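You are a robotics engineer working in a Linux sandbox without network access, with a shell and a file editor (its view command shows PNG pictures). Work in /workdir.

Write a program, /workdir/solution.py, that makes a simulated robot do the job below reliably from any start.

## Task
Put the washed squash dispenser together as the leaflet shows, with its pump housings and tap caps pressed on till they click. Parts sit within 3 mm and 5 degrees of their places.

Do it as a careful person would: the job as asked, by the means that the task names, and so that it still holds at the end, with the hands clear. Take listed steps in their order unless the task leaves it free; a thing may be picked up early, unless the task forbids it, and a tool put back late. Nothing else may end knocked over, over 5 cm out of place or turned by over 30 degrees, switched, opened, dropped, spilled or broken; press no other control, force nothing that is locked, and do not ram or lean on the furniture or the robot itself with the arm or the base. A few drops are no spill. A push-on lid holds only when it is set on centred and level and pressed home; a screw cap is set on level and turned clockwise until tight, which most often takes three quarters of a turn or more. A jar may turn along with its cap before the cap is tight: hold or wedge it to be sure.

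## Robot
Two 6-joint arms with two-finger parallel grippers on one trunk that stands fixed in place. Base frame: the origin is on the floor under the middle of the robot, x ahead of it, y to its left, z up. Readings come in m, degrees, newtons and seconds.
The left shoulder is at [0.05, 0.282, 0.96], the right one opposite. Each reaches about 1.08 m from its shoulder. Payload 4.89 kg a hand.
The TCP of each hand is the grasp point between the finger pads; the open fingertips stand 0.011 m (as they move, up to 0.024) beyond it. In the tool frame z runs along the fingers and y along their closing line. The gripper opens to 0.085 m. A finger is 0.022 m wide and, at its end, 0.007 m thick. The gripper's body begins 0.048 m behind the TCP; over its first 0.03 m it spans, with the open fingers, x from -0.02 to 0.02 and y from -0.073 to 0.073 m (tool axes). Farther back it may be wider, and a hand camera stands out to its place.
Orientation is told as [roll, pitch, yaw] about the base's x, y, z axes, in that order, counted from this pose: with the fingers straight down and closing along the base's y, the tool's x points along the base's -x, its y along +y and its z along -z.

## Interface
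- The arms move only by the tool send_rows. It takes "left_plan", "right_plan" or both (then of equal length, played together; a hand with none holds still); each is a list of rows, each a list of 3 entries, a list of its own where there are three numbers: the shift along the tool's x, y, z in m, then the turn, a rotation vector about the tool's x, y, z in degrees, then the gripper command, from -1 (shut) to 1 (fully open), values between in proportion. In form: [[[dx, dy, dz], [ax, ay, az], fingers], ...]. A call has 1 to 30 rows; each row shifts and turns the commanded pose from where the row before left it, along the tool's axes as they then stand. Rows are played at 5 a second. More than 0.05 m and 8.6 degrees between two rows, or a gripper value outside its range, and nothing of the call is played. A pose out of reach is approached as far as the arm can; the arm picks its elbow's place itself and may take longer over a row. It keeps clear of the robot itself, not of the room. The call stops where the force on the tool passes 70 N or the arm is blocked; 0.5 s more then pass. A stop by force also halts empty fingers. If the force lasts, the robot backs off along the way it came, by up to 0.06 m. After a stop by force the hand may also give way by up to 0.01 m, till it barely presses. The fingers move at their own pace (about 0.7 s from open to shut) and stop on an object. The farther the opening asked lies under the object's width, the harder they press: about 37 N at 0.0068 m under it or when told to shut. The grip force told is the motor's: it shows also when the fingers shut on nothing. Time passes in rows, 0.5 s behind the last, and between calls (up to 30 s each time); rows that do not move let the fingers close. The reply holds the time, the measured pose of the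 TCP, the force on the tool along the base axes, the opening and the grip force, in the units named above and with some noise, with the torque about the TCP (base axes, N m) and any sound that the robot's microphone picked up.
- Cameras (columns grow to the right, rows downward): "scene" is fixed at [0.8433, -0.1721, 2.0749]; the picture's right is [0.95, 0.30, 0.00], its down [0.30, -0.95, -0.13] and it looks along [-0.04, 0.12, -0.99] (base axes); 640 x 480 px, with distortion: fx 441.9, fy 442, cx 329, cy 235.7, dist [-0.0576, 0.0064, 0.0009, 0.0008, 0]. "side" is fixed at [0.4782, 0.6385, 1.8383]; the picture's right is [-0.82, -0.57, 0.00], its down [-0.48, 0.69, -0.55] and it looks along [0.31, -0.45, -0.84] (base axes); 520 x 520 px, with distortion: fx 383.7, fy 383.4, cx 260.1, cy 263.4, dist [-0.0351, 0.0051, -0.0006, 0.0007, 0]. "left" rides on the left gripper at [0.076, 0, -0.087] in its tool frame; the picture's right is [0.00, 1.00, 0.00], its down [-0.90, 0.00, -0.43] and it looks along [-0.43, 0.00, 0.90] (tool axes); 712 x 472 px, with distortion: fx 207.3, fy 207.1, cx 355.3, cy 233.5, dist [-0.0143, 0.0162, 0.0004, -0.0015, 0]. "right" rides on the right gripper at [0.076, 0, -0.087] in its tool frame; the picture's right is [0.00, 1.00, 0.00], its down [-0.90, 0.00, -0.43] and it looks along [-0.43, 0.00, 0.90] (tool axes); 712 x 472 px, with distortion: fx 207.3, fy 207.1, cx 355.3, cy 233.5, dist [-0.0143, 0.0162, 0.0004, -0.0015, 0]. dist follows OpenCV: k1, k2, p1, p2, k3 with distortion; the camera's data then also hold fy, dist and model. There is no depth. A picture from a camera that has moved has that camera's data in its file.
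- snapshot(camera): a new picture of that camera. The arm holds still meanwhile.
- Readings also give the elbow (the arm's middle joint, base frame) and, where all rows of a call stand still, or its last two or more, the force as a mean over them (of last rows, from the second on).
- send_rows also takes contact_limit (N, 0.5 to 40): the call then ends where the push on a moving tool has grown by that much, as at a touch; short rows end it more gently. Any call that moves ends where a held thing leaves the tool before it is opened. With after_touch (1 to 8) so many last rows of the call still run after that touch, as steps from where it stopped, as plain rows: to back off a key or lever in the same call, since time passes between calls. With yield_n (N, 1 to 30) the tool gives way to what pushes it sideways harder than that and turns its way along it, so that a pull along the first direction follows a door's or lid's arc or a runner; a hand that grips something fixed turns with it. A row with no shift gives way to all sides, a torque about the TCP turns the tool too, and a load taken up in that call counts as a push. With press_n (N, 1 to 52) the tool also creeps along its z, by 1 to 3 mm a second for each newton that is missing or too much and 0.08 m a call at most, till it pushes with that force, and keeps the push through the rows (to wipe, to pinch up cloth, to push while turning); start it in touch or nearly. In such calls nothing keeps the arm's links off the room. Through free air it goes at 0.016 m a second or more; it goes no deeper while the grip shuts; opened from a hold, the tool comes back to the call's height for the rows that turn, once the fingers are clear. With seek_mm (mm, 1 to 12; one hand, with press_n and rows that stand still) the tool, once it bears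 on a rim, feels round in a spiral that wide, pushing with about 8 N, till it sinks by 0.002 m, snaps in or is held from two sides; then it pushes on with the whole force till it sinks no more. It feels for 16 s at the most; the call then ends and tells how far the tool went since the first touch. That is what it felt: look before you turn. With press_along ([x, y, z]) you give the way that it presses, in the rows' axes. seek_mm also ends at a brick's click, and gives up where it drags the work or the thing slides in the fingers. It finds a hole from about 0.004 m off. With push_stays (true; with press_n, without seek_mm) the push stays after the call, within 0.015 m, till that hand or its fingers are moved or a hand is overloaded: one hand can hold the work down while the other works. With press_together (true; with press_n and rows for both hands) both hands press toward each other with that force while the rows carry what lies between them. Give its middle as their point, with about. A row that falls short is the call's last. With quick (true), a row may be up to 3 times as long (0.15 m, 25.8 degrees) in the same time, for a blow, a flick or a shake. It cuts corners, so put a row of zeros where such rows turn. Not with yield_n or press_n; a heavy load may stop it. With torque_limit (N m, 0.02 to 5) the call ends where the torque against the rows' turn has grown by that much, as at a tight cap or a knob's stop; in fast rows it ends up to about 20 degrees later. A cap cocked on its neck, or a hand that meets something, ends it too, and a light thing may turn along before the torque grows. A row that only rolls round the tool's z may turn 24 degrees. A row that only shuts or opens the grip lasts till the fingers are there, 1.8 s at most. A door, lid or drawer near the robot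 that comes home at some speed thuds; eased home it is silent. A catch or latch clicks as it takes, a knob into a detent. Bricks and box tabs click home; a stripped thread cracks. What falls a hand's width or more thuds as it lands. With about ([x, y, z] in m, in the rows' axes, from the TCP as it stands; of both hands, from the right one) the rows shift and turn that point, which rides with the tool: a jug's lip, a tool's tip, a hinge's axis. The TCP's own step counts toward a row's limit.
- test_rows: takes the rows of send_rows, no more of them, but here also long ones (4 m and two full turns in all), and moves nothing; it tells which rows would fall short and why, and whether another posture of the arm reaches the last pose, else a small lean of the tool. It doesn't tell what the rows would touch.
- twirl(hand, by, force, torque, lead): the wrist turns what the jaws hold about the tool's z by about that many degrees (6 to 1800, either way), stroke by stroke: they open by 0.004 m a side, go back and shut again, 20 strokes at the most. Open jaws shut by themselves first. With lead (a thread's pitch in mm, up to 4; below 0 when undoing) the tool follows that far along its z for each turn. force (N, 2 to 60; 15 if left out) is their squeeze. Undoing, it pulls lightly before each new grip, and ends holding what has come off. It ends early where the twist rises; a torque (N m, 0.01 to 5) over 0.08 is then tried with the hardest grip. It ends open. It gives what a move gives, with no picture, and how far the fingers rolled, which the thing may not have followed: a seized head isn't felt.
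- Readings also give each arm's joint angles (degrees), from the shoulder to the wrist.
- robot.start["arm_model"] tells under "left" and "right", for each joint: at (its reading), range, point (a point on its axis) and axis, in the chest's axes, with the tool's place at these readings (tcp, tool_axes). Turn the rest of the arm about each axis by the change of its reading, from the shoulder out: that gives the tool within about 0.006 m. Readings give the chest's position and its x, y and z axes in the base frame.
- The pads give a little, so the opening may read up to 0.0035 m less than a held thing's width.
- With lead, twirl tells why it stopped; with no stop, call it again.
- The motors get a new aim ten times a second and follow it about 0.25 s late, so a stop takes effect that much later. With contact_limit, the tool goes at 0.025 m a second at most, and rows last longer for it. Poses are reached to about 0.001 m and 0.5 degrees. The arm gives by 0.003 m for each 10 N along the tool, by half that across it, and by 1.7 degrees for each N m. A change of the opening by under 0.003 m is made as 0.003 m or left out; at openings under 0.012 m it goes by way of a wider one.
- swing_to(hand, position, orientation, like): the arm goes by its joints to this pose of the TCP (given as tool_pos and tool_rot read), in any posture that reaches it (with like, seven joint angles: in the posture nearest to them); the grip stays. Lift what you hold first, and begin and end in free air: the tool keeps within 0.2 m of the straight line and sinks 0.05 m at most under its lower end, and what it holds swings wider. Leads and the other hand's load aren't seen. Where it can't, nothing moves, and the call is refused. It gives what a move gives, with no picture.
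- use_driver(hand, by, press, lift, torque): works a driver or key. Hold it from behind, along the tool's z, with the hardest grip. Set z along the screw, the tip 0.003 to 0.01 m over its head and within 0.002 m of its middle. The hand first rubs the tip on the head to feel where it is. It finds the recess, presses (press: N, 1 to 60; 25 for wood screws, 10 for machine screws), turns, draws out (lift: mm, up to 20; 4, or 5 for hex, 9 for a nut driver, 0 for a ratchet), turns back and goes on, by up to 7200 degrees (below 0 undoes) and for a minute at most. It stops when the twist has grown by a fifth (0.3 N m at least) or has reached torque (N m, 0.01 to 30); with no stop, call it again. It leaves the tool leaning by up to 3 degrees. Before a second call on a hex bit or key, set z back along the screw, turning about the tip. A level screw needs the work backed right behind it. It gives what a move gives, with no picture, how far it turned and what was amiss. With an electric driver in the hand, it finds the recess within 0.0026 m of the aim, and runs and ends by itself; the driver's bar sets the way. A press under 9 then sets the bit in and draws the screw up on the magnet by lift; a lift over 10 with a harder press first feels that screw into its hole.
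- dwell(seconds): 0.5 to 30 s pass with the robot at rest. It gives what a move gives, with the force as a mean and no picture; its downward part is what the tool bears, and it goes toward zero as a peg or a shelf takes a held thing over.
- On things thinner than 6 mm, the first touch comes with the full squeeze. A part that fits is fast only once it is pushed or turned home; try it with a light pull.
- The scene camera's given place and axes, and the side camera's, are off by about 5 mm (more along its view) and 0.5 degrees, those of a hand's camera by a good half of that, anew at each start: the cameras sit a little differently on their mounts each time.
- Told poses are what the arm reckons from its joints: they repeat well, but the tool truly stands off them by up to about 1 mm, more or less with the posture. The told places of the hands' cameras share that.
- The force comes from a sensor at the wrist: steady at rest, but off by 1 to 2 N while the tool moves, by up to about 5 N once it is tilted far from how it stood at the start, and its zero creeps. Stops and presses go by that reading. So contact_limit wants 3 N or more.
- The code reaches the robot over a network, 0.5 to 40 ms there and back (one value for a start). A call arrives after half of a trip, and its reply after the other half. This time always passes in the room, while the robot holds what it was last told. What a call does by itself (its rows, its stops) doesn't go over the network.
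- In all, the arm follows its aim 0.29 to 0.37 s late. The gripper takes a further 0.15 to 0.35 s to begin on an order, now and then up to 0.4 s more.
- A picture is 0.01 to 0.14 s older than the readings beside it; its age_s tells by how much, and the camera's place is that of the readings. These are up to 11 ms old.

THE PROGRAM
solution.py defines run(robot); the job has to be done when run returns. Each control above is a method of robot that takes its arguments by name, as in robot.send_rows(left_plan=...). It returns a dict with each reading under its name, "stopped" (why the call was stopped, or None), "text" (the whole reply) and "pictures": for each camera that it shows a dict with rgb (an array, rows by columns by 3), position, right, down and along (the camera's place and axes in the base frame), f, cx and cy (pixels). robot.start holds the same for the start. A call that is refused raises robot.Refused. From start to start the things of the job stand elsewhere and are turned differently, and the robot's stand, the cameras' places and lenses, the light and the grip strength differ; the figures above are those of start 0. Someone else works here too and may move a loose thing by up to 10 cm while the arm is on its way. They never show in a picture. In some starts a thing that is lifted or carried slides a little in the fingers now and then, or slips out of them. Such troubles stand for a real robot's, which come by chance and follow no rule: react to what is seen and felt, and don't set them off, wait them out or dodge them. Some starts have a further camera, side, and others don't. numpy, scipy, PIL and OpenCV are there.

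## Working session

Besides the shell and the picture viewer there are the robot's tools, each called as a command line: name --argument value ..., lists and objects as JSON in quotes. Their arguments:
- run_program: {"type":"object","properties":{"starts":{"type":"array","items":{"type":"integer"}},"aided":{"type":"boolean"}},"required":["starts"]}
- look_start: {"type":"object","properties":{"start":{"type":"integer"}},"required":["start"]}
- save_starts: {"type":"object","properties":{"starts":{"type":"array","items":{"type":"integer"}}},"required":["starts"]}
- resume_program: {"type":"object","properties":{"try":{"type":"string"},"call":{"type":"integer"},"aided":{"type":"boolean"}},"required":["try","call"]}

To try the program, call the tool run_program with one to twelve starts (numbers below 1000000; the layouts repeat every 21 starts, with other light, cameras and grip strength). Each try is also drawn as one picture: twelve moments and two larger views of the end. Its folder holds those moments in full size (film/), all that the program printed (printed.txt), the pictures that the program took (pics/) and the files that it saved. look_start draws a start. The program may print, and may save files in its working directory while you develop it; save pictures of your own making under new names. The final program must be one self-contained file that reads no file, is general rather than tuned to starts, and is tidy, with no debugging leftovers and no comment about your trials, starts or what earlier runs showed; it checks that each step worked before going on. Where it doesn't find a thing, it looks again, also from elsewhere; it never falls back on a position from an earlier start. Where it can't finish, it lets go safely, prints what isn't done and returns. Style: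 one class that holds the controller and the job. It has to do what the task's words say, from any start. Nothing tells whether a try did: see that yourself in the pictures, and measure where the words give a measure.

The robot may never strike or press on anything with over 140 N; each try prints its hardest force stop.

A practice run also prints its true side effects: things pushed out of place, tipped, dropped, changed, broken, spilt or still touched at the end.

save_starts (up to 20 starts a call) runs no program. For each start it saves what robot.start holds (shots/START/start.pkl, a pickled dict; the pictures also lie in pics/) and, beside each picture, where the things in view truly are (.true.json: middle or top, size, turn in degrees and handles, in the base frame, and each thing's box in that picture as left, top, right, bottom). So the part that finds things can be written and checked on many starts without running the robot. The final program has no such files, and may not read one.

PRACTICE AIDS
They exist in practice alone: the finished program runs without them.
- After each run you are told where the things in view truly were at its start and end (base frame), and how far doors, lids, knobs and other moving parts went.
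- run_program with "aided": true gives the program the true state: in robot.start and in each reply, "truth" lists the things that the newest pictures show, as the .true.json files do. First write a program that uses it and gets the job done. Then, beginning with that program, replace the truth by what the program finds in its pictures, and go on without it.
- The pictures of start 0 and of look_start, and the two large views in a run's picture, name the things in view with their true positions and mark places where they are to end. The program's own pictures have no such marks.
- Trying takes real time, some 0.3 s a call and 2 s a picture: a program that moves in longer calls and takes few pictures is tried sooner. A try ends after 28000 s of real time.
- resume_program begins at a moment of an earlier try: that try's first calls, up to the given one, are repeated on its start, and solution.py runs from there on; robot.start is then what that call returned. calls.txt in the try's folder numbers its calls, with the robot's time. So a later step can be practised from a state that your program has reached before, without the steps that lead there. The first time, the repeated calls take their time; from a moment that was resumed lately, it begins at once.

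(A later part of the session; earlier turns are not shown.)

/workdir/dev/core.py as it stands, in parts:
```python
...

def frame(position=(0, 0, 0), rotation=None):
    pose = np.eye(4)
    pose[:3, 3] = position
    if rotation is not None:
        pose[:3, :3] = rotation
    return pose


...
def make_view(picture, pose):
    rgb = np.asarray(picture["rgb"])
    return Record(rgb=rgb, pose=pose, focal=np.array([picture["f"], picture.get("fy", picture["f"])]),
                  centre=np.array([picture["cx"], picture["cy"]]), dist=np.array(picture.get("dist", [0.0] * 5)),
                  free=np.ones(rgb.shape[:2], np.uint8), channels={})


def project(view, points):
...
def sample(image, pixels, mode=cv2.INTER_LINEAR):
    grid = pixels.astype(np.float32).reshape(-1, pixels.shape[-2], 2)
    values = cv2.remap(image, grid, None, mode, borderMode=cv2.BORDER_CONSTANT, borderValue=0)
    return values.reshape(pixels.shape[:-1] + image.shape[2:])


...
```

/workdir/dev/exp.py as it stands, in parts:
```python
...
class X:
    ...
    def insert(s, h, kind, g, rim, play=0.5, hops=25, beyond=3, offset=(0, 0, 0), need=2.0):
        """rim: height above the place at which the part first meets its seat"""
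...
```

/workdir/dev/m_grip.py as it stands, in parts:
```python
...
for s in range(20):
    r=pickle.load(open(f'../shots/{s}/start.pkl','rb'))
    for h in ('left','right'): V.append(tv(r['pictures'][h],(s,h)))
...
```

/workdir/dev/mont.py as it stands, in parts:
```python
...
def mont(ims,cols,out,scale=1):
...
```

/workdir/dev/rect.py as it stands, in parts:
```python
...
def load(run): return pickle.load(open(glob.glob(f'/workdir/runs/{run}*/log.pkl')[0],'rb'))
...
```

```bash
cd /workdir; cat dev/exp.py
```

```text
import pickle
TABLE = 0.74
np.set_printoptions(precision=2, suppress=True, linewidth=200)
EDGES = dict(seal=seal_edges, bush=bush_edges, impeller=impeller_edges, housing=housing_edges, tube=tube_edges,
             piston=piston_edges, cap=cap_edges, pan=pan_edges, grid=grid_edges, lid=lid_edges, bowl=bowl_edges, base=base_edges)
MOUNTS = {'left': np.array([[0.001815,-0.9022045,-0.4313047,0.0758463],[0.9999967,0.0024218,-0.0008578,-0.0004502],[0.0018184,-0.4313017,0.9022059,-0.0826789],[0,0,0,1]]),
          'right': np.array([[-0.0059275,-0.9018666,-0.431974,0.0760702],[0.9999801,-0.0044062,-0.0045225,0.0031762],[0.0021753,-0.4319921,0.9018747,-0.0881768],[0,0,0,1]])}
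HELD = dict(EDGES, bush=lambda eye: [ring(6, 14, 'any'), ring(3.6, 0, 'any', True)])


def show(pose):
    return f"{pose[:3,3]/MM} rpy {Rotation.from_matrix(pose[:3,:3]).as_euler('xyz',degrees=True)}"


def pinch(point, heading, lean, gap):
    """Tool pose with the lowest finger corner at the height of the point, and the point under the pads."""
    axes = leaning(heading, lean)
    edge = axes @ [-0.009 * np.clip(lean / 45, -1, 1), 0, fingertip(gap)]
    corner = axes @ [-0.011 * np.sign(lean), 0, fingertip(gap)]
    return frame(np.array(point) - [edge[0], edge[1], corner[2]], axes)


class X:
    def __init__(s, robot, mounts=None):
        s.robot = robot; s.reply = robot.start; s.log = []
        s.aim = {h: s.tool(h) for h in SIDE}
        s.fingers = {h: min(s.gap(h), OPEN) if s.reply[h + '_grip_force'] < 5 else 0 for h in SIDE}
        s.mount = dict(mounts or {})
        for h in SIDE:
            if h not in s.mount:
                v = make_view(robot.start['pictures'][h], CAMERA_MOUNT)
                f = fit(gripper_edges, [v], np.eye(4), [3, 3, 3, .3, .3, .3], (20, 14, 8, 4, 2, 1.5))
                s.mount[h] = inverse(f.pose) @ CAMERA_MOUNT
                print('mount', h, np.array2string(s.mount[h], precision=7, separator=','), f.score)

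    def tool(s, h):
        return frame(s.reply[h + '_tool_pos'], turn('xyz', s.reply[h + '_tool_rot']) @ FINGERS_DOWN)

    def gap(s, h): return s.reply[h + '_finger_gap']
    def force(s, h): return np.array(s.reply[h + '_wrist_force'])

    def park(s, h):
        s.move(h, shifted(s.aim[h], [0, 0, max(0, 1.05 - s.aim[h][2, 3])])); s.swing(h, frame([0.62, 0.42 * SIDE[h], 1.15], leaning(-10 * SIDE[h], 40)))

    def rep(s, tag, h):
        t = s.tool(h)
        print(f"[{tag}] t={s.reply['clock']} p={t[:3,3]/MM} F={s.force(h)} gap={s.gap(h)/MM:.1f} g={s.reply[h+'_grip_force']}")

    def play(s, h, poses, **options):
        for first in range(0, len(poses), 30):
            rows = []
            for pose in poses[first:first + 30]:
                step = inverse(s.aim[h]) @ pose
                rows.append([step[:3, 3].tolist(), spin_of(step[:3, :3]).tolist(), float(np.clip(2 * s.fingers[h] / OPEN - 1, -1, 1))])
                s.aim[h] = pose
            s.reply = s.robot.send_rows(**{h + '_plan': rows}, **options)
            extra = [l for l in s.reply['text'].split('\n') if not l.startswith(('left_', 'right_', 'left j', 'right j', 'stops so', 'clock', 'chest'))]
            if extra and extra != ['done'] and not (len(extra) == 1 and 'as much as was asked' in extra[0]): print('   TEXT', [e[:150].replace('the force on the tool changed by as much as was asked','touch').split('; the commanded')[0] for e in extra])
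            if s.reply['stopped']:
                s.aim[h] = s.tool(h)
                return False
        return True

    def move(s, h, pose, step=0.04, still=0, **options):
        a = s.aim[h]; rv = spin_of(pose[:3, :3] @ a[:3, :3].T); d = pose[:3, 3] - a[:3, 3]
        n = int(max(1, np.ceil(np.linalg.norm(d) / step), np.ceil(np.linalg.norm(rv) / 8)))
        return s.play(h, [frame(a[:3, 3] + d * t, spin(rv * t) @ a[:3, :3]) for t in np.arange(1, n + 1) / n] + [pose] * still, **options)

    def swing(s, h, pose, still=2):
        a = joints_for(h, s.aim[h])[0]; b, slack = joints_for(h, pose)
        if slack < 0.003 or abs(b[5]) > 170: raise Exception(f'unreachable {b} {slack}')
        for n in range(1, 200):
            ps = arm_at(h, a + (b - a) * (np.arange(n + 1) / n)[:, None])[0]
            if np.linalg.norm(np.diff(ps[:, :3, 3], axis=0), axis=1).max() < 0.045 and max(np.linalg.norm(spin_of(p[:3, :3].T @ q[:3, :3])) for p, q in zip(ps, ps[1:])) < 8.3: break
        return s.play(h, list(ps[1:]) + [pose] * still)

    def settle(s, h, pose, n=3):
        s.move(h, pose, still=3)
        for i in range(n):
            s.aim[h] = s.tool(h)
            miss = inverse(s.aim[h]) @ pose
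            if np.linalg.norm(miss[:3, 3]) < 0.00015 and np.linalg.norm(spin_of(miss[:3, :3])) < 0.15: break
            print('   settle', miss[:3, 3] / MM, spin_of(miss[:3, :3]))
            s.move(h, pose, still=3)

    def grip(s, h, gap):
        s.fingers[h] = gap
        s.play(h, [s.aim[h]]); s.rep('grip', h)

    def look(s, h, tag=''):
        o = s.robot.snapshot(camera=h)
        v = make_view(o['pictures'][h], s.tool(h) @ s.mount[h])
        for block in hand_blocks(s.gap(h)): cover(v, apply(s.tool(h), block), 1)
        s.truth = o.get('truth')
        s.log.append(dict(tag=tag, hand=h, pic=dict(o['pictures'][h]), tool=s.tool(h), mount=s.mount[h], gap=s.gap(h), truth=s.truth))
        return v

    def save(s): pickle.dump(s.log, open('log.pkl', 'wb'))

    def tell(s, name):
        p = s.log[-1]['tool'][:2, 3]
        for t in sorted([t for t in s.truth or [] if name in t['name'].split()[-1]], key=lambda t: np.hypot(*(t['centre'][:2] - p)))[:1]:
            print('   truth', t['name'], t['centre'], t['yaw'], t['tilt'], t['foot_top_z'])

    def lower(s, h, depth, limit=4, step=0.002, quiet=False):
        ok = s.move(h, shifted(s.aim[h], -depth * UP), step=step, contact_limit=limit)
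        quiet or s.rep('lower', h); return ok

    def fetch(s, h, kind, guess, local, width, lean, heading, rel=False, shut=0.0, spread=(3, 3, 1, .01, .01, .01), margin=20, lift=60):
        local = np.array(local) * MM; width *= MM
        print('==== fetch', kind)
        if not rel: guess = upright(guess[:3, 3], heading)
        grasp = lambda p: pinch(apply(p, local), yaw_of(p) + heading if rel else heading, lean, width)
        s.fingers[h] = OPEN
        g = grasp(guess)
        s.swing(h, shifted(g, [0, 0, 0.13]), 0)
        s.look(h, kind + ' high')
        near = [t for t in s.truth if kind in t['name'] and np.hypot(*(t['centre'][:2] - guess[:2, 3])) < 0.11]
        if near and kind != 'bowl':
            t = min(near, key=lambda t: np.hypot(*(t['centre'][:2] - guess[:2, 3])))
            guess = upright([*t['centre'][:2], t['foot_top_z'][0]], yaw_of(guess)); g = grasp(guess)
        back = -np.r_[g[:2, 0], 0] / np.linalg.norm(g[:2, 0]) * np.sign(g[2, 0]); side = g[:3, 1]
        views = []
        for d in (0.05 * UP + 0.035 * side + 0.02 * back, 0.05 * UP - 0.035 * side + 0.02 * back):
            s.move(h, shifted(g, d), still=3); views.append(s.look(h, kind + ' table'))
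        f = fit(EDGES[kind], views, guess, spread, (10, 6, 4, 2.5, 1.5)); print('table fit', show(f.pose), round(f.score, 2), f.count, f.doubt); s.tell(kind)
        g = grasp(f.pose)
        s.fingers[h] = min(OPEN, width + margin * MM)
        s.aim[h] = s.tool(h)
        s.move(h, shifted(g, 0.04 * UP), still=2)
        s.lower(h, 0.04, 5, 0.005, quiet=True)
        s.grip(h, shut * MM)
        s.held = inverse(s.tool(h)) @ f.pose
        s.held[1, 3] -= apply(s.held, local)[1]
        s.move(h, shifted(s.aim[h], lift * MM * UP), step=0.015, still=3)
        s.in_hand(h, kind, [s.look(h, kind + ' lifted')])

    def in_hand(s, h, kind, views):
        f = fit(HELD[kind], views, s.tool(h) @ s.held, [2, 2 if kind == 'seal' else .15, .5, .5, 1, 2 if kind in ('pan', 'grid', 'lid', 'bowl') else .01], (5, 3, 2, 1.5))
        print('in hand', kind, 'change', show(inverse(s.tool(h) @ s.held) @ f.pose), round(f.score, 2), f.count, f.doubt); s.tell(kind)
        s.held = inverse(s.tool(h)) @ f.pose

    def carry(s, h, kind, local, heading=None, above=50, edges=base_edges):
        """Bring the held part over its place; returns the tool pose with the part at its place."""
        def goal():
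            t = s.base @ upright(np.array(local) * MM, 0 if heading is None else heading - yaw_of(s.base))
            return t @ inverse(s.held)
        g = goal()
        high = max(s.aim[h][2, 3], g[2, 3] + above * MM + 0.02)
        s.move(h, shifted(s.aim[h], (high - s.aim[h][2, 3]) * UP))
        s.swing(h, shifted(g, (high - g[2, 3]) * UP), 0)
        back = -np.r_[g[:2, 0], 0] / np.linalg.norm(g[:2, 0]) * np.sign(g[2, 0]); side = g[:3, 1]
        views = []
        for d in (0.03 * side + 0.045 * back, -0.03 * side + 0.045 * back):
            s.move(h, shifted(g, d + above * MM * UP), still=3); views.append(s.look(h, kind + ' over'))
        f = fit(edges, views, s.base, [2, 2, 1.5, .01, .01, 1], (6, 4, 2.5, 1.5)); print('base fit', show(f.pose), round(f.score, 2), f.count, f.doubt)
        s.base = f.pose
        g = goal()
        s.move(h, shifted(g, above * MM * UP), still=3)
        v = s.look(h, kind + ' above')
        if kind != 'pan': s.in_hand(h, kind, [v])
        return goal()

    def where(s, h):
        print('   part in base frame', show(inverse(s.base) @ s.tool(h) @ s.held))

    def put(s, h, kind, g, start, beyond=3, limit=4):
        s.move(h, shifted(g, start * MM * UP), step=0.01, still=3); s.rep('start', h); s.where(h)
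        s.look(h, kind + ' start')
        s.lower(h, (start + beyond) * MM, limit); s.where(h)
        s.look(h, kind + ' down'); s.tell(kind)

    def release(s, h, kind, gap):
        s.grip(h, gap * MM)
        s.move(h, shifted(s.aim[h], 0.06 * UP), step=0.02, still=3)
        s.look(h, kind + ' released'); s.tell(kind)

    def press(s, h, top, f0=None, stop=1.5):
        if f0 is None: f0 = s.force(h) - 1.5 * UP
        z0 = s.tool(h)[2, 3]
        for i in range(20):
            f = s.force(h) - f0
            if f[2] > top: break
            s.move(h, shifted(s.aim[h], np.r_[0.15 * f[:2], -2.5] * MM), still=2); s.rep('press', h); s.where(h)
            if 'snap' in s.reply['text'] or s.tool(h)[2, 3] < z0 - stop * MM: break

    def seek(s, h, force, mm=3):
        s.play(h, [s.aim[h]] * 3, press_n=force, seek_mm=mm, press_along=(s.aim[h][:3, :3].T @ -UP).tolist()); s.rep('seek', h); s.where(h)
        s.aim[h] = s.tool(h)

    def hover(s, h, pose, tries=4):
        for i in range(tries):
            s.play(h, [shifted(pose, 0.005 * UP), pose, pose, pose])
            t = s.tool(h); miss = pose[:3, 3] - t[:3, 3]
            gain = 1 / (i + 1)
            s.aim[h] = frame(pose[:3, 3] - gain * miss, spin(gain * spin_of(t[:3, :3] @ pose[:3, :3].T)) @ pose[:3, :3])
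            if np.hypot(*miss[:2]) < 0.0003: break
        s.aim[h] = shifted(s.aim[h], pose[:3, 3] - miss - s.aim[h][:3, 3])
        return i + 1

    def insert(s, h, kind, g, rim, play=0.5, hops=25, beyond=3, offset=(0, 0, 0), need=2.0):
        """rim: height above the place at which the part first meets its seat"""
        g = shifted(g, np.array(offset) * MM)
        s.move(h, shifted(g, (rim + 8) * MM * UP), step=0.01)
        grid = np.stack(np.meshgrid(*[np.arange(-3, 3.01, .1)] * 2), -1).reshape(-1, 2)
        belief = np.exp(-0.5 * (grid**2).sum(1) / 0.7**2) + 0.05 * np.exp(-0.5 * (grid**2).sum(1) / 1.5**2)
        d = np.zeros(2)
        for hop in range(hops):
            n = s.hover(h, shifted(g, np.r_[d, rim + 2] * MM), 4 if hop == 0 else 2)
            s.lower(h, (rim + 2 + beyond) * MM, 4, 0.002, quiet=True)
            at = (s.tool(h)[:3, 3] - g[:3, 3]) / MM
            print('   hop', hop, n, d, 'landed', at, 'F', s.force(h))
            if at[2] < rim - need: break
            belief *= 1 - 0.9 * np.exp(-0.5 * (np.linalg.norm(grid - at[:2], axis=1) / play)**4)
            d = grid[cv2.GaussianBlur(belief.reshape(61, 61), (0, 0), 6 * play).argmax()]
            s.move(h, shifted(s.aim[h], 0.003 * UP))
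        s.where(h); s.look(h, kind + ' down'); s.tell(kind)

    def push(s, h, way, top, f0, name):
        z0 = s.tool(h)[2, 3]; want = 0
        for i in range(30):
            f = s.force(h) - f0
            if f[2] > top: break
            want = f[2] + 3
            step = (np.array(way) * want + f) * [0.22, 0.22, 0.6]
            s.move(h, shifted(s.aim[h], np.clip(step, -2.5, 2.5) * MM), still=2); print('push', f, s.force(h) - f0, s.tool(h)[:3, 3] / MM)
            if i % 3 == 2: s.look(h); s.tell('bowl')
            if 'snap' in s.reply['text'] or s.tool(h)[2, 3] < z0 - 6 * MM: break
```

```bash
cd /workdir; for f in e2 e4 e5 e6 e7; do echo "#### $f"; cat dev/$f.py; done; cat dev/rect.py dev/vl.py dev/pr.sh dev/mont.py dev/crop.py dev/zoom.py
```

```text
#### e2
def run(robot):
    x = X(robot)
    x.base = upright([0.9507, 0.0008, TABLE], 0)
    try:
        h = 'left'
        x.fetch(h, 'pan', upright([0.697, 0.001, TABLE], 1), (0, 103.5, 11), 3, 40, 0, rel=True, spread=(3, 3, 1, .01, .01, 2), margin=24)
        g = x.carry(h, 'pan', (-132, 0, 10), above=30)
        x.insert(h, 'pan', g, 8, 0.9)
        x.release(h, 'pan', 20)
        x.park(h); h = 'right'
        x.fetch(h, 'grid', upright([0.697, 0.286, TABLE], 2), (0, 0, 20), 13, 45, 0, rel=True, spread=(3, 3, 1, .01, .01, 2))
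        g = x.carry(h, 'grid', (-132, 0, 12), above=40)
        x.insert(h, 'grid', g, 20, 0.9)
        x.release(h, 'grid', 30)
        x.park(h); h = 'left'
        x.fetch(h, 'seal', upright([0.784, 0.336, TABLE]), (0, 25.5, 5), 6, 40, -15, margin=16)
        g = x.carry(h, 'seal', (0, 63, 133.5), heading=-40, above=55)
        x.hover(h, shifted(g, 0.032 * UP)); x.lower(h, 0.01); x.where(h)
        x.press(h, [4, 7]); x.look(h, 'pressed'); x.tell('seal')
        x.release(h, 'seal', 14)
        x.fingers[h] = 0.047
        p = pinch(apply(x.base, [0, 0.063, 0.175]), -40, 40, 0.047)
        x.move(h, shifted(p, 0.01 * UP), still=3); x.hover(h, p)
        x.held = inverse(p) @ upright(apply(x.base, [0, 0.063, 0.165]))
        for f in (4, 8, 12, 16, 20):
            x.lower(h, x.tool(h)[2, 3] - p[2, 3] + 0.034, f); x.where(h); x.look(h, 'push'); x.tell('seal')
            x.move(h, shifted(x.aim[h], 0.003 * UP), still=2)
        x.release(h, 'seal', 47)
    finally:
        x.save()
#### e4
def run(robot):
    x = X(robot, MOUNTS)
    x.base = upright([0.9507, 0.0008, TABLE], 0)
    try:
        x.park('left'); h = 'right'
        x.fetch(h, 'bush', upright([0.749, -0.093, TABLE]), (0, 0, 4), 12, 40, 40)
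        g = x.carry(h, 'bush', (0, 63, 165), heading=45, above=30)
        x.insert(h, 'bush', g, 15, 0.5)
        x.release(h, 'bush', 22)
        x.move(h, shifted(x.aim[h], [-0.1, 0, 0.1]))
        x.fetch(h, 'impeller', upright([0.78, -0.327, TABLE]), (0, 0, 3), 36, 40, -35)
        x.move(h, shifted(x.aim[h], [0, 0, 0.25]))
        g = x.carry(h, 'impeller', (0, 63, 165), heading=45, above=30)
        x.insert(h, 'impeller', g, 15, 0.5, need=4)
        x.release(h, 'impeller', 46)
        x.park(h); h = 'left'
        x.fetch(h, 'housing', upright([0.8235, 0.2517, TABLE]), (0, 0, 8), 52, 40, -25)
        g = x.carry(h, 'housing', (0, 63, 150), heading=-40, above=45)
        x.insert(h, 'housing', g, 30, 0.5, beyond=8, need=5)
        x.press(h, [8, 14, 20, 26, 32, 38]); x.look(h); x.tell('housing')
        x.move(h, shifted(x.tool(h), 0.0 * UP), still=2)
        x.release(h, 'housing', 62)
        x.park(h); h = 'right'
        x.fetch(h, 'tube', upright([0.69, -0.357, TABLE + 0.005]), (0, 0, 25), 12, 40, 25)
        g = x.carry(h, 'tube', (0, 63, 178), heading=45, above=30)
        x.insert(h, 'tube', g, 15, 0.4, beyond=5, need=5)
        x.release(h, 'tube', 22)
        x.park(h)
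    finally:
        x.save()
#### e5
def run(robot):
    x = X(robot, MOUNTS)
    x.base = upright([0.9507, 0.0008, TABLE], 0)
    try:
        h = 'left'
        x.swing(h, frame([0.7, 0.35, 1.1], leaning(180, -30)))
        x.fetch(h, 'bowl', upright([1.0281, 0.242, TABLE], 9.1), (-21, 55.5, 115), 3, -30, 180, rel=True, spread=(3, 3, 1, .01, .01, 2), margin=24, lift=40)
        x.move(h, shifted(x.aim[h], [-0.05, 0, 0.24]))
        g = x.carry(h, 'bowl', (0, 63, 135), above=125)
        x.move(h, shifted(g, 0.07 * UP), still=3); v = x.look(h, 'bowl 70'); x.in_hand(h, 'bowl', [v])
        x.lower(h, 0.045); x.where(h)
        x.insert(h, 'bowl', g, 10, 0.8, need=6)
        x.release(h, 'bowl', 14)
        x.park(h)
    finally:
        x.save()
#### e6
def run(robot):
    x = X(robot, MOUNTS)
    x.base = upright([0.9507, 0.0638, TABLE + 0.135], 0)
    try:
        h = 'right'
        x.swing(h, frame([0.7, -0.2, 1.1], leaning(-25, 40)))
        x.fetch(h, 'piston', upright([0.655, -0.233, TABLE]), (0, 0, 35), 12, 40, -25)
        x.move(h, shifted(x.aim[h], [0, 0, 0.2]))
        g = x.carry(h, 'piston', (-128, 0, 10), heading=0, above=50, edges=tap_edges)
        x.insert(h, 'piston', g, 34, 0.6, beyond=8, need=8)
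        x.release(h, 'piston', 22)
        x.park(h); h = 'left'
        x.fetch(h, 'cap', upright([0.7243, 0.1444, TABLE]), (0, 0, 5), 34, 40, -45)
        x.move(h, shifted(x.aim[h], [0, 0, 0.15]))
        g = x.carry(h, 'cap', (-128, 0, 30), heading=-35, above=35, edges=tap_edges)
        x.hover(h, shifted(g, 0.026 * UP)); x.lower(h, 0.04); x.where(h); x.look(h); x.tell('cap'); x.tell('bowl')
        x.press(h, 35, stop=5); x.look(h); x.tell('cap'); x.tell('bowl')
        x.move(h, x.tool(h), still=2)
        x.release(h, 'cap', 44); x.tell('bowl')
    finally:
        x.save()
#### e7
def run(robot):
    x = X(robot, MOUNTS)
    try:
        h = 'left'
        f0 = x.force(h) - 1.0 * UP
        x.push(h, [0.8, 0, -1], 48, f0, 'cap'); x.look(h); x.tell('cap'); x.tell('bowl')
        x.move(h, shifted(x.tool(h), [-0.0005, 0, 0.0005]), still=2); x.rep('relax', h)
        x.release(h, 'cap', 44); x.tell('bowl')
    finally:
        x.save()
import sys,pickle,glob,numpy as np,cv2
sys.path.insert(0,'/workdir/dev')
from core import *
from mont import mont
def load(run): return pickle.load(open(glob.glob(f'/workdir/runs/{run}*/log.pkl')[0],'rb'))
def view(k,mask=True):
    v=make_view(k['pic'],k['tool']@k['mount'])
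    if mask:
        for b in hand_blocks(k['gap']): cover(v,apply(k['tool'],b),1)
    return v
def rect(v,pose,z,x0,x1,y0,y1,res=0.25,gamma=0.6,grid=10,label=''):
    xs,ys=np.meshgrid(np.arange(x1,x0,-res),np.arange(y1,y0,-res),indexing='ij')
    im=sample(v.rgb,project(v,apply(pose,np.stack([xs,ys,0*xs+z],-1)*MM)),cv2.INTER_CUBIC)[...,::-1].copy()
    im=(255*(im/255.)**gamma).astype(np.uint8)
    for x in range(int(np.ceil(x0/grid)*grid),int(x1),grid):
        cv2.putText(im,str(x),(0,int((x1-x)/res)+4),0,0.35,(0,255,255),1)
        for y in range(int(np.ceil(y0/grid)*grid),int(y1),grid): cv2.circle(im,(int((y1-y)/res),int((x1-x)/res)),1,(0,255,0),-1)
    for y in range(int(np.ceil(y0/grid)*grid),int(y1),grid): cv2.putText(im,str(y),(int((y1-y)/res)-10,im.shape[0]-3),0,0.35,(0,255,255),1)
    cv2.putText(im,label,(30,12),0,0.4,(255,255,0),1)
    return im
def draw(v,edges,pose,s=3,box=None,gamma=0.7):
    ms=[]
    pts=[project(v,apply(pose,e[0]*MM)) for e in edges(apply(inverse(pose),v.pose[:3,3])/MM) if len(e[0])]
    P=np.vstack(pts)
    x0,y0=np.maximum(P.min(0)-15,0).astype(int); x1,y1=np.minimum(P.max(0)+15,v.rgb.shape[1::-1]).astype(int)
    if box: x0,y0,x1,y1=box
    im=cv2.resize(v.rgb[y0:y1,x0:x1,::-1],None,fx=s,fy=s,interpolation=cv2.INTER_CUBIC)
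    im=(255*(im/255.)**gamma).astype(np.uint8)
    fr=sample(v.free,P,cv2.INTER_NEAREST)
    for p,f in zip(P,fr): cv2.circle(im,(int((p[0]-x0+.5)*s),int((p[1]-y0+.5)*s)),1,(0,255,0) if f else (255,0,255),-1)
    return im
"""python3 dev/vl.py RUN cols scale idx... : crops of logged pictures"""
import sys,pickle,glob,numpy as np,cv2
sys.path.insert(0,'/workdir/dev')
from mont import mont
log=pickle.load(open(glob.glob(f'/workdir/runs/{sys.argv[1]}*/log.pkl')[0],'rb'))
if len(sys.argv)==2:
    print(' | '.join(f"{i}:{k['tag']}" for i,k in enumerate(log))); sys.exit()
ims=[]
for i in map(int,sys.argv[4:]):
    k=log[i]; im=np.array(k['pic']['rgb'])[20:400,146:566,::-1][::-1,::-1][::-1,::-1].copy()
    im=(255*(im/255.)**0.75).astype(np.uint8)
    cv2.putText(im,f"{i} {k['tag']}",(3,12),0,0.4,(0,255,255),1); ims.append(im)
mont(ims,int(sys.argv[2]),'/tmp/m.png',float(sys.argv[3]))
#!/bin/bash
grep -v "^mount\|^ \[" /workdir/runs/$1_*/printed.txt | sed 's/ T=\[[^]]*\]//; s/ rot=\[[^]]*\]//; s/  */ /g' | cut -c1-170
import sys,cv2,numpy as np
def mont(ims,cols,out,scale=1):
    ims=[cv2.resize(i,None,fx=scale,fy=scale,interpolation=cv2.INTER_CUBIC if scale>1 else cv2.INTER_AREA) for i in ims]
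    h=max(i.shape[0] for i in ims); w=max(i.shape[1] for i in ims)
    rows=(len(ims)+cols-1)//cols
    M=np.zeros((rows*h,cols*w,3),np.uint8)
    for k,i in enumerate(ims):
        if i.ndim==2: i=cv2.cvtColor(i,cv2.COLOR_GRAY2BGR)
        M[k//cols*h:k//cols*h+i.shape[0],k%cols*w:k%cols*w+i.shape[1]]=i
    cv2.imwrite(out,M)
if __name__=='__main__':
    mont([cv2.imread(f) for f in sys.argv[4:]],int(sys.argv[2]),sys.argv[1],float(sys.argv[3]))
import sys,cv2
sys.path.insert(0,'/workdir/dev')
from mont import mont
ims=[]
for f in sys.argv[4:]:
    i=cv2.imread(f)[0:340,106:606][::-1,::-1].copy()
    cv2.putText(i,f.split('/')[-1][:-4],(3,12),0,0.4,(0,255,255),1); ims.append(i)
mont(ims,int(sys.argv[2]),sys.argv[1],float(sys.argv[3]))
import cv2,numpy as np
def zoom(rgb,x0,y0,x1,y1,s,gamma=1.0,grid=20):
    a=cv2.resize(rgb[y0:y1,x0:x1,::-1],None,fx=s,fy=s,interpolation=cv2.INTER_CUBIC)
    a=(255*(a/255.)**gamma).astype(np.uint8)
    if grid:
        for x in range((x0//grid+1)*grid,x1,grid):
            X=int((x-x0+.5)*s); cv2.line(a,(X,0),(X,8),(0,255,255),1); cv2.putText(a,str(x),(X-12,20),0,0.4,(0,255,255),1)
        for y in range((y0//grid+1)*grid,y1,grid):
            Y=int((y-y0+.5)*s); cv2.line(a,(0,Y),(8,Y),(0,255,255),1); cv2.putText(a,str(y),(10,Y+4),0,0.4,(0,255,255),1)
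        for x in range((x0//grid+1)*grid,x1,grid):
            for y in range((y0//grid+1)*grid,y1,grid): cv2.circle(a,(int((x-x0+.5)*s),int((y-y0+.5)*s)),1,(0,255,0),-1)
    return a
```

View /workdir/start0/pics/000_scene.png

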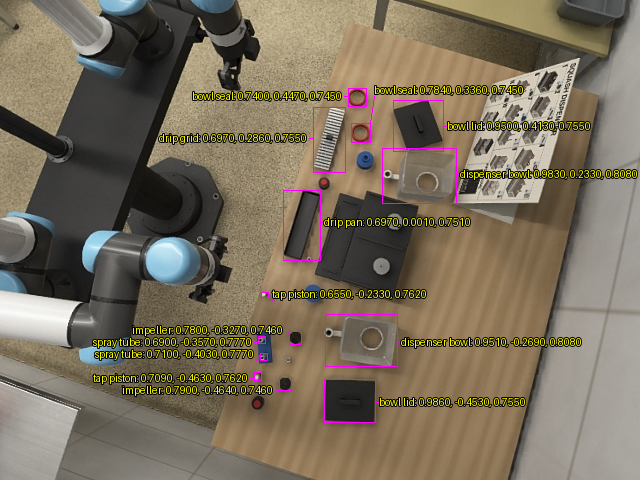

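View /workdir/start0/pics/000_side.png

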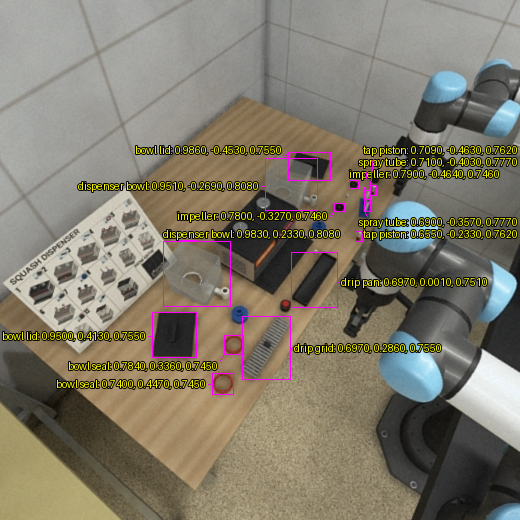

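```bash
cd /workdir; cat > dev/allrect.py <<'E'
import sys,pickle,json,numpy as np,cv2
sys.path.insert(0,'/workdir/dev')
from core import *
from mont import mont
def pv(p):
    return make_view(p,frame(p['position'],np.array([p['right'],p['down'],p['along']]).T))
ims=[]
for s in map(int,sys.argv[2:]):
    st=pickle.load(open(f'shots/{s}/start.pkl','rb'))
    v=pv(st['pictures']['scene'])
    res=0.002
    xs,ys=np.meshgrid(np.arange(1.3,0.45,-res),np.arange(0.75,-0.75,-res),indexing='ij')
    if s==14: xs,ys=np.meshgrid(np.arange(1.15,0.3,-res),np.arange(0.2,-1.3,-res),indexing='ij')
    im=sample(v.rgb,project(v,np.stack([xs,ys,0*xs+0.75],-1)),cv2.INTER_CUBIC)[...,::-1].copy()
    cv2.putText(im,str(s),(3,20),0,0.7,(0,255,255),2)
    ims.append(im)
mont(ims,2,sys.argv[1],1)
E
python3 dev/allrect.py /tmp/a.png 1 2 3 4 5 6; python3 dev/allrect.py /tmp/b.png 7 8 9 10 11 12;  python3 dev/allrect.py /tmp/c.png 13 14 15 16 17 18 19 0; python3 -c "
import pickle
s=pickle.load(open('shots/3/start.pkl','rb'))
print({k:(v if k not in ('pictures','arm_model','text') else '') for k,v in s.items()})
print(s['pictures']['scene'].keys())
"; head -c 900 shots/3/pics/000_scene.true.json
```

```text
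{'stopped': None, 'text': '', 'clock': 0.0, 'left_tool_pos': [0.5006, 0.2525, 1.1706], 'left_tool_rot': [0.0, 0.0, 0.0], 'left_wrist_force': [0.0, 0.0, 0.0], 'left_torque': [0.0, 0.0, 0.0], 'left_finger_gap': 0.0851, 'left_grip_force': 0.0, 'left_joint angles': [4.3, -5.3, 0.0, 91.0, 85.7, 90.0, 4.3], 'left_elbow': [0.0201, 0.416, 1.383], 'right_tool_pos': [0.492, -0.2681, 1.1407], 'right_tool_rot': [-0.1, 0.1, 0.0], 'right_wrist_force': [0.0, 0.0, 0.0], 'right_torque': [0.0, 0.0, 0.0], 'right_finger_gap': 0.0851, 'right_grip_force': 0.1, 'right_joint angles': [2.4, -7.3, 0.0, 97.1, 89.8, 90.1, 2.4], 'right_elbow': [0.0061, -0.415, 1.3819], 'chest position': [-0.0001, 0.0, 0.96], 'chest axes': [[1.0, 0.0, 0.0], [0.0, 1.0, 0.0], [0.0, 0.0, 1.0]], 'pictures': '', 'arm_model': ''}
dict_keys(['position', 'right', 'down', 'along', 'f', 'cx', 'cy', 'fy', 'dist', 'model', 'age_s', 'rgb'])
{"time_s": 0.0, "things": [{"name": "drip pan", "centre": [0.641, -0.023, 0.751], "size": [0.21, 0.056, 0.022], "yaw": -96.0, "tilt": 0, "foot_top_z": [0.74, 0.762], "box": [337, 215, 399, 280]}, {"name": "drip grid", "centre": [0.639, 0.297, 0.755], "size": [0.201, 0.047, 0.031], "yaw": -97.0, "tilt": 0, "foot_top_z": [0.74, 0.771], "box": [268, 306, 332, 371]}, {"name": "bowl seal", "centre": [0.771, 0.531, 0.745], "size": [0.058, 0.058, 0.01], "yaw": -137.0, "tilt": 0, "foot_top_z": [0.74, 0.75], "box": [199, 366, 221, 389]}, {"name": "pump bush", "centre": [0.62, -0.257, 0.747], "size": [0.012, 0.012, 0.014], "yaw": -80.0, "tilt": 0, "foot_top_z": [0.74, 0.754]}, {"name": "impeller", "centre": [0.827, -0.274, 0.746], "size": [0.036, 0.034, 0.012], "yaw": -177.0, "tilt": 0, "foot_top_z": [0.74, 0.752], "box": [362, 141, 374, 154]}, {"name": "spray tube", "centre": [0.641, -0.366, 0.77
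```

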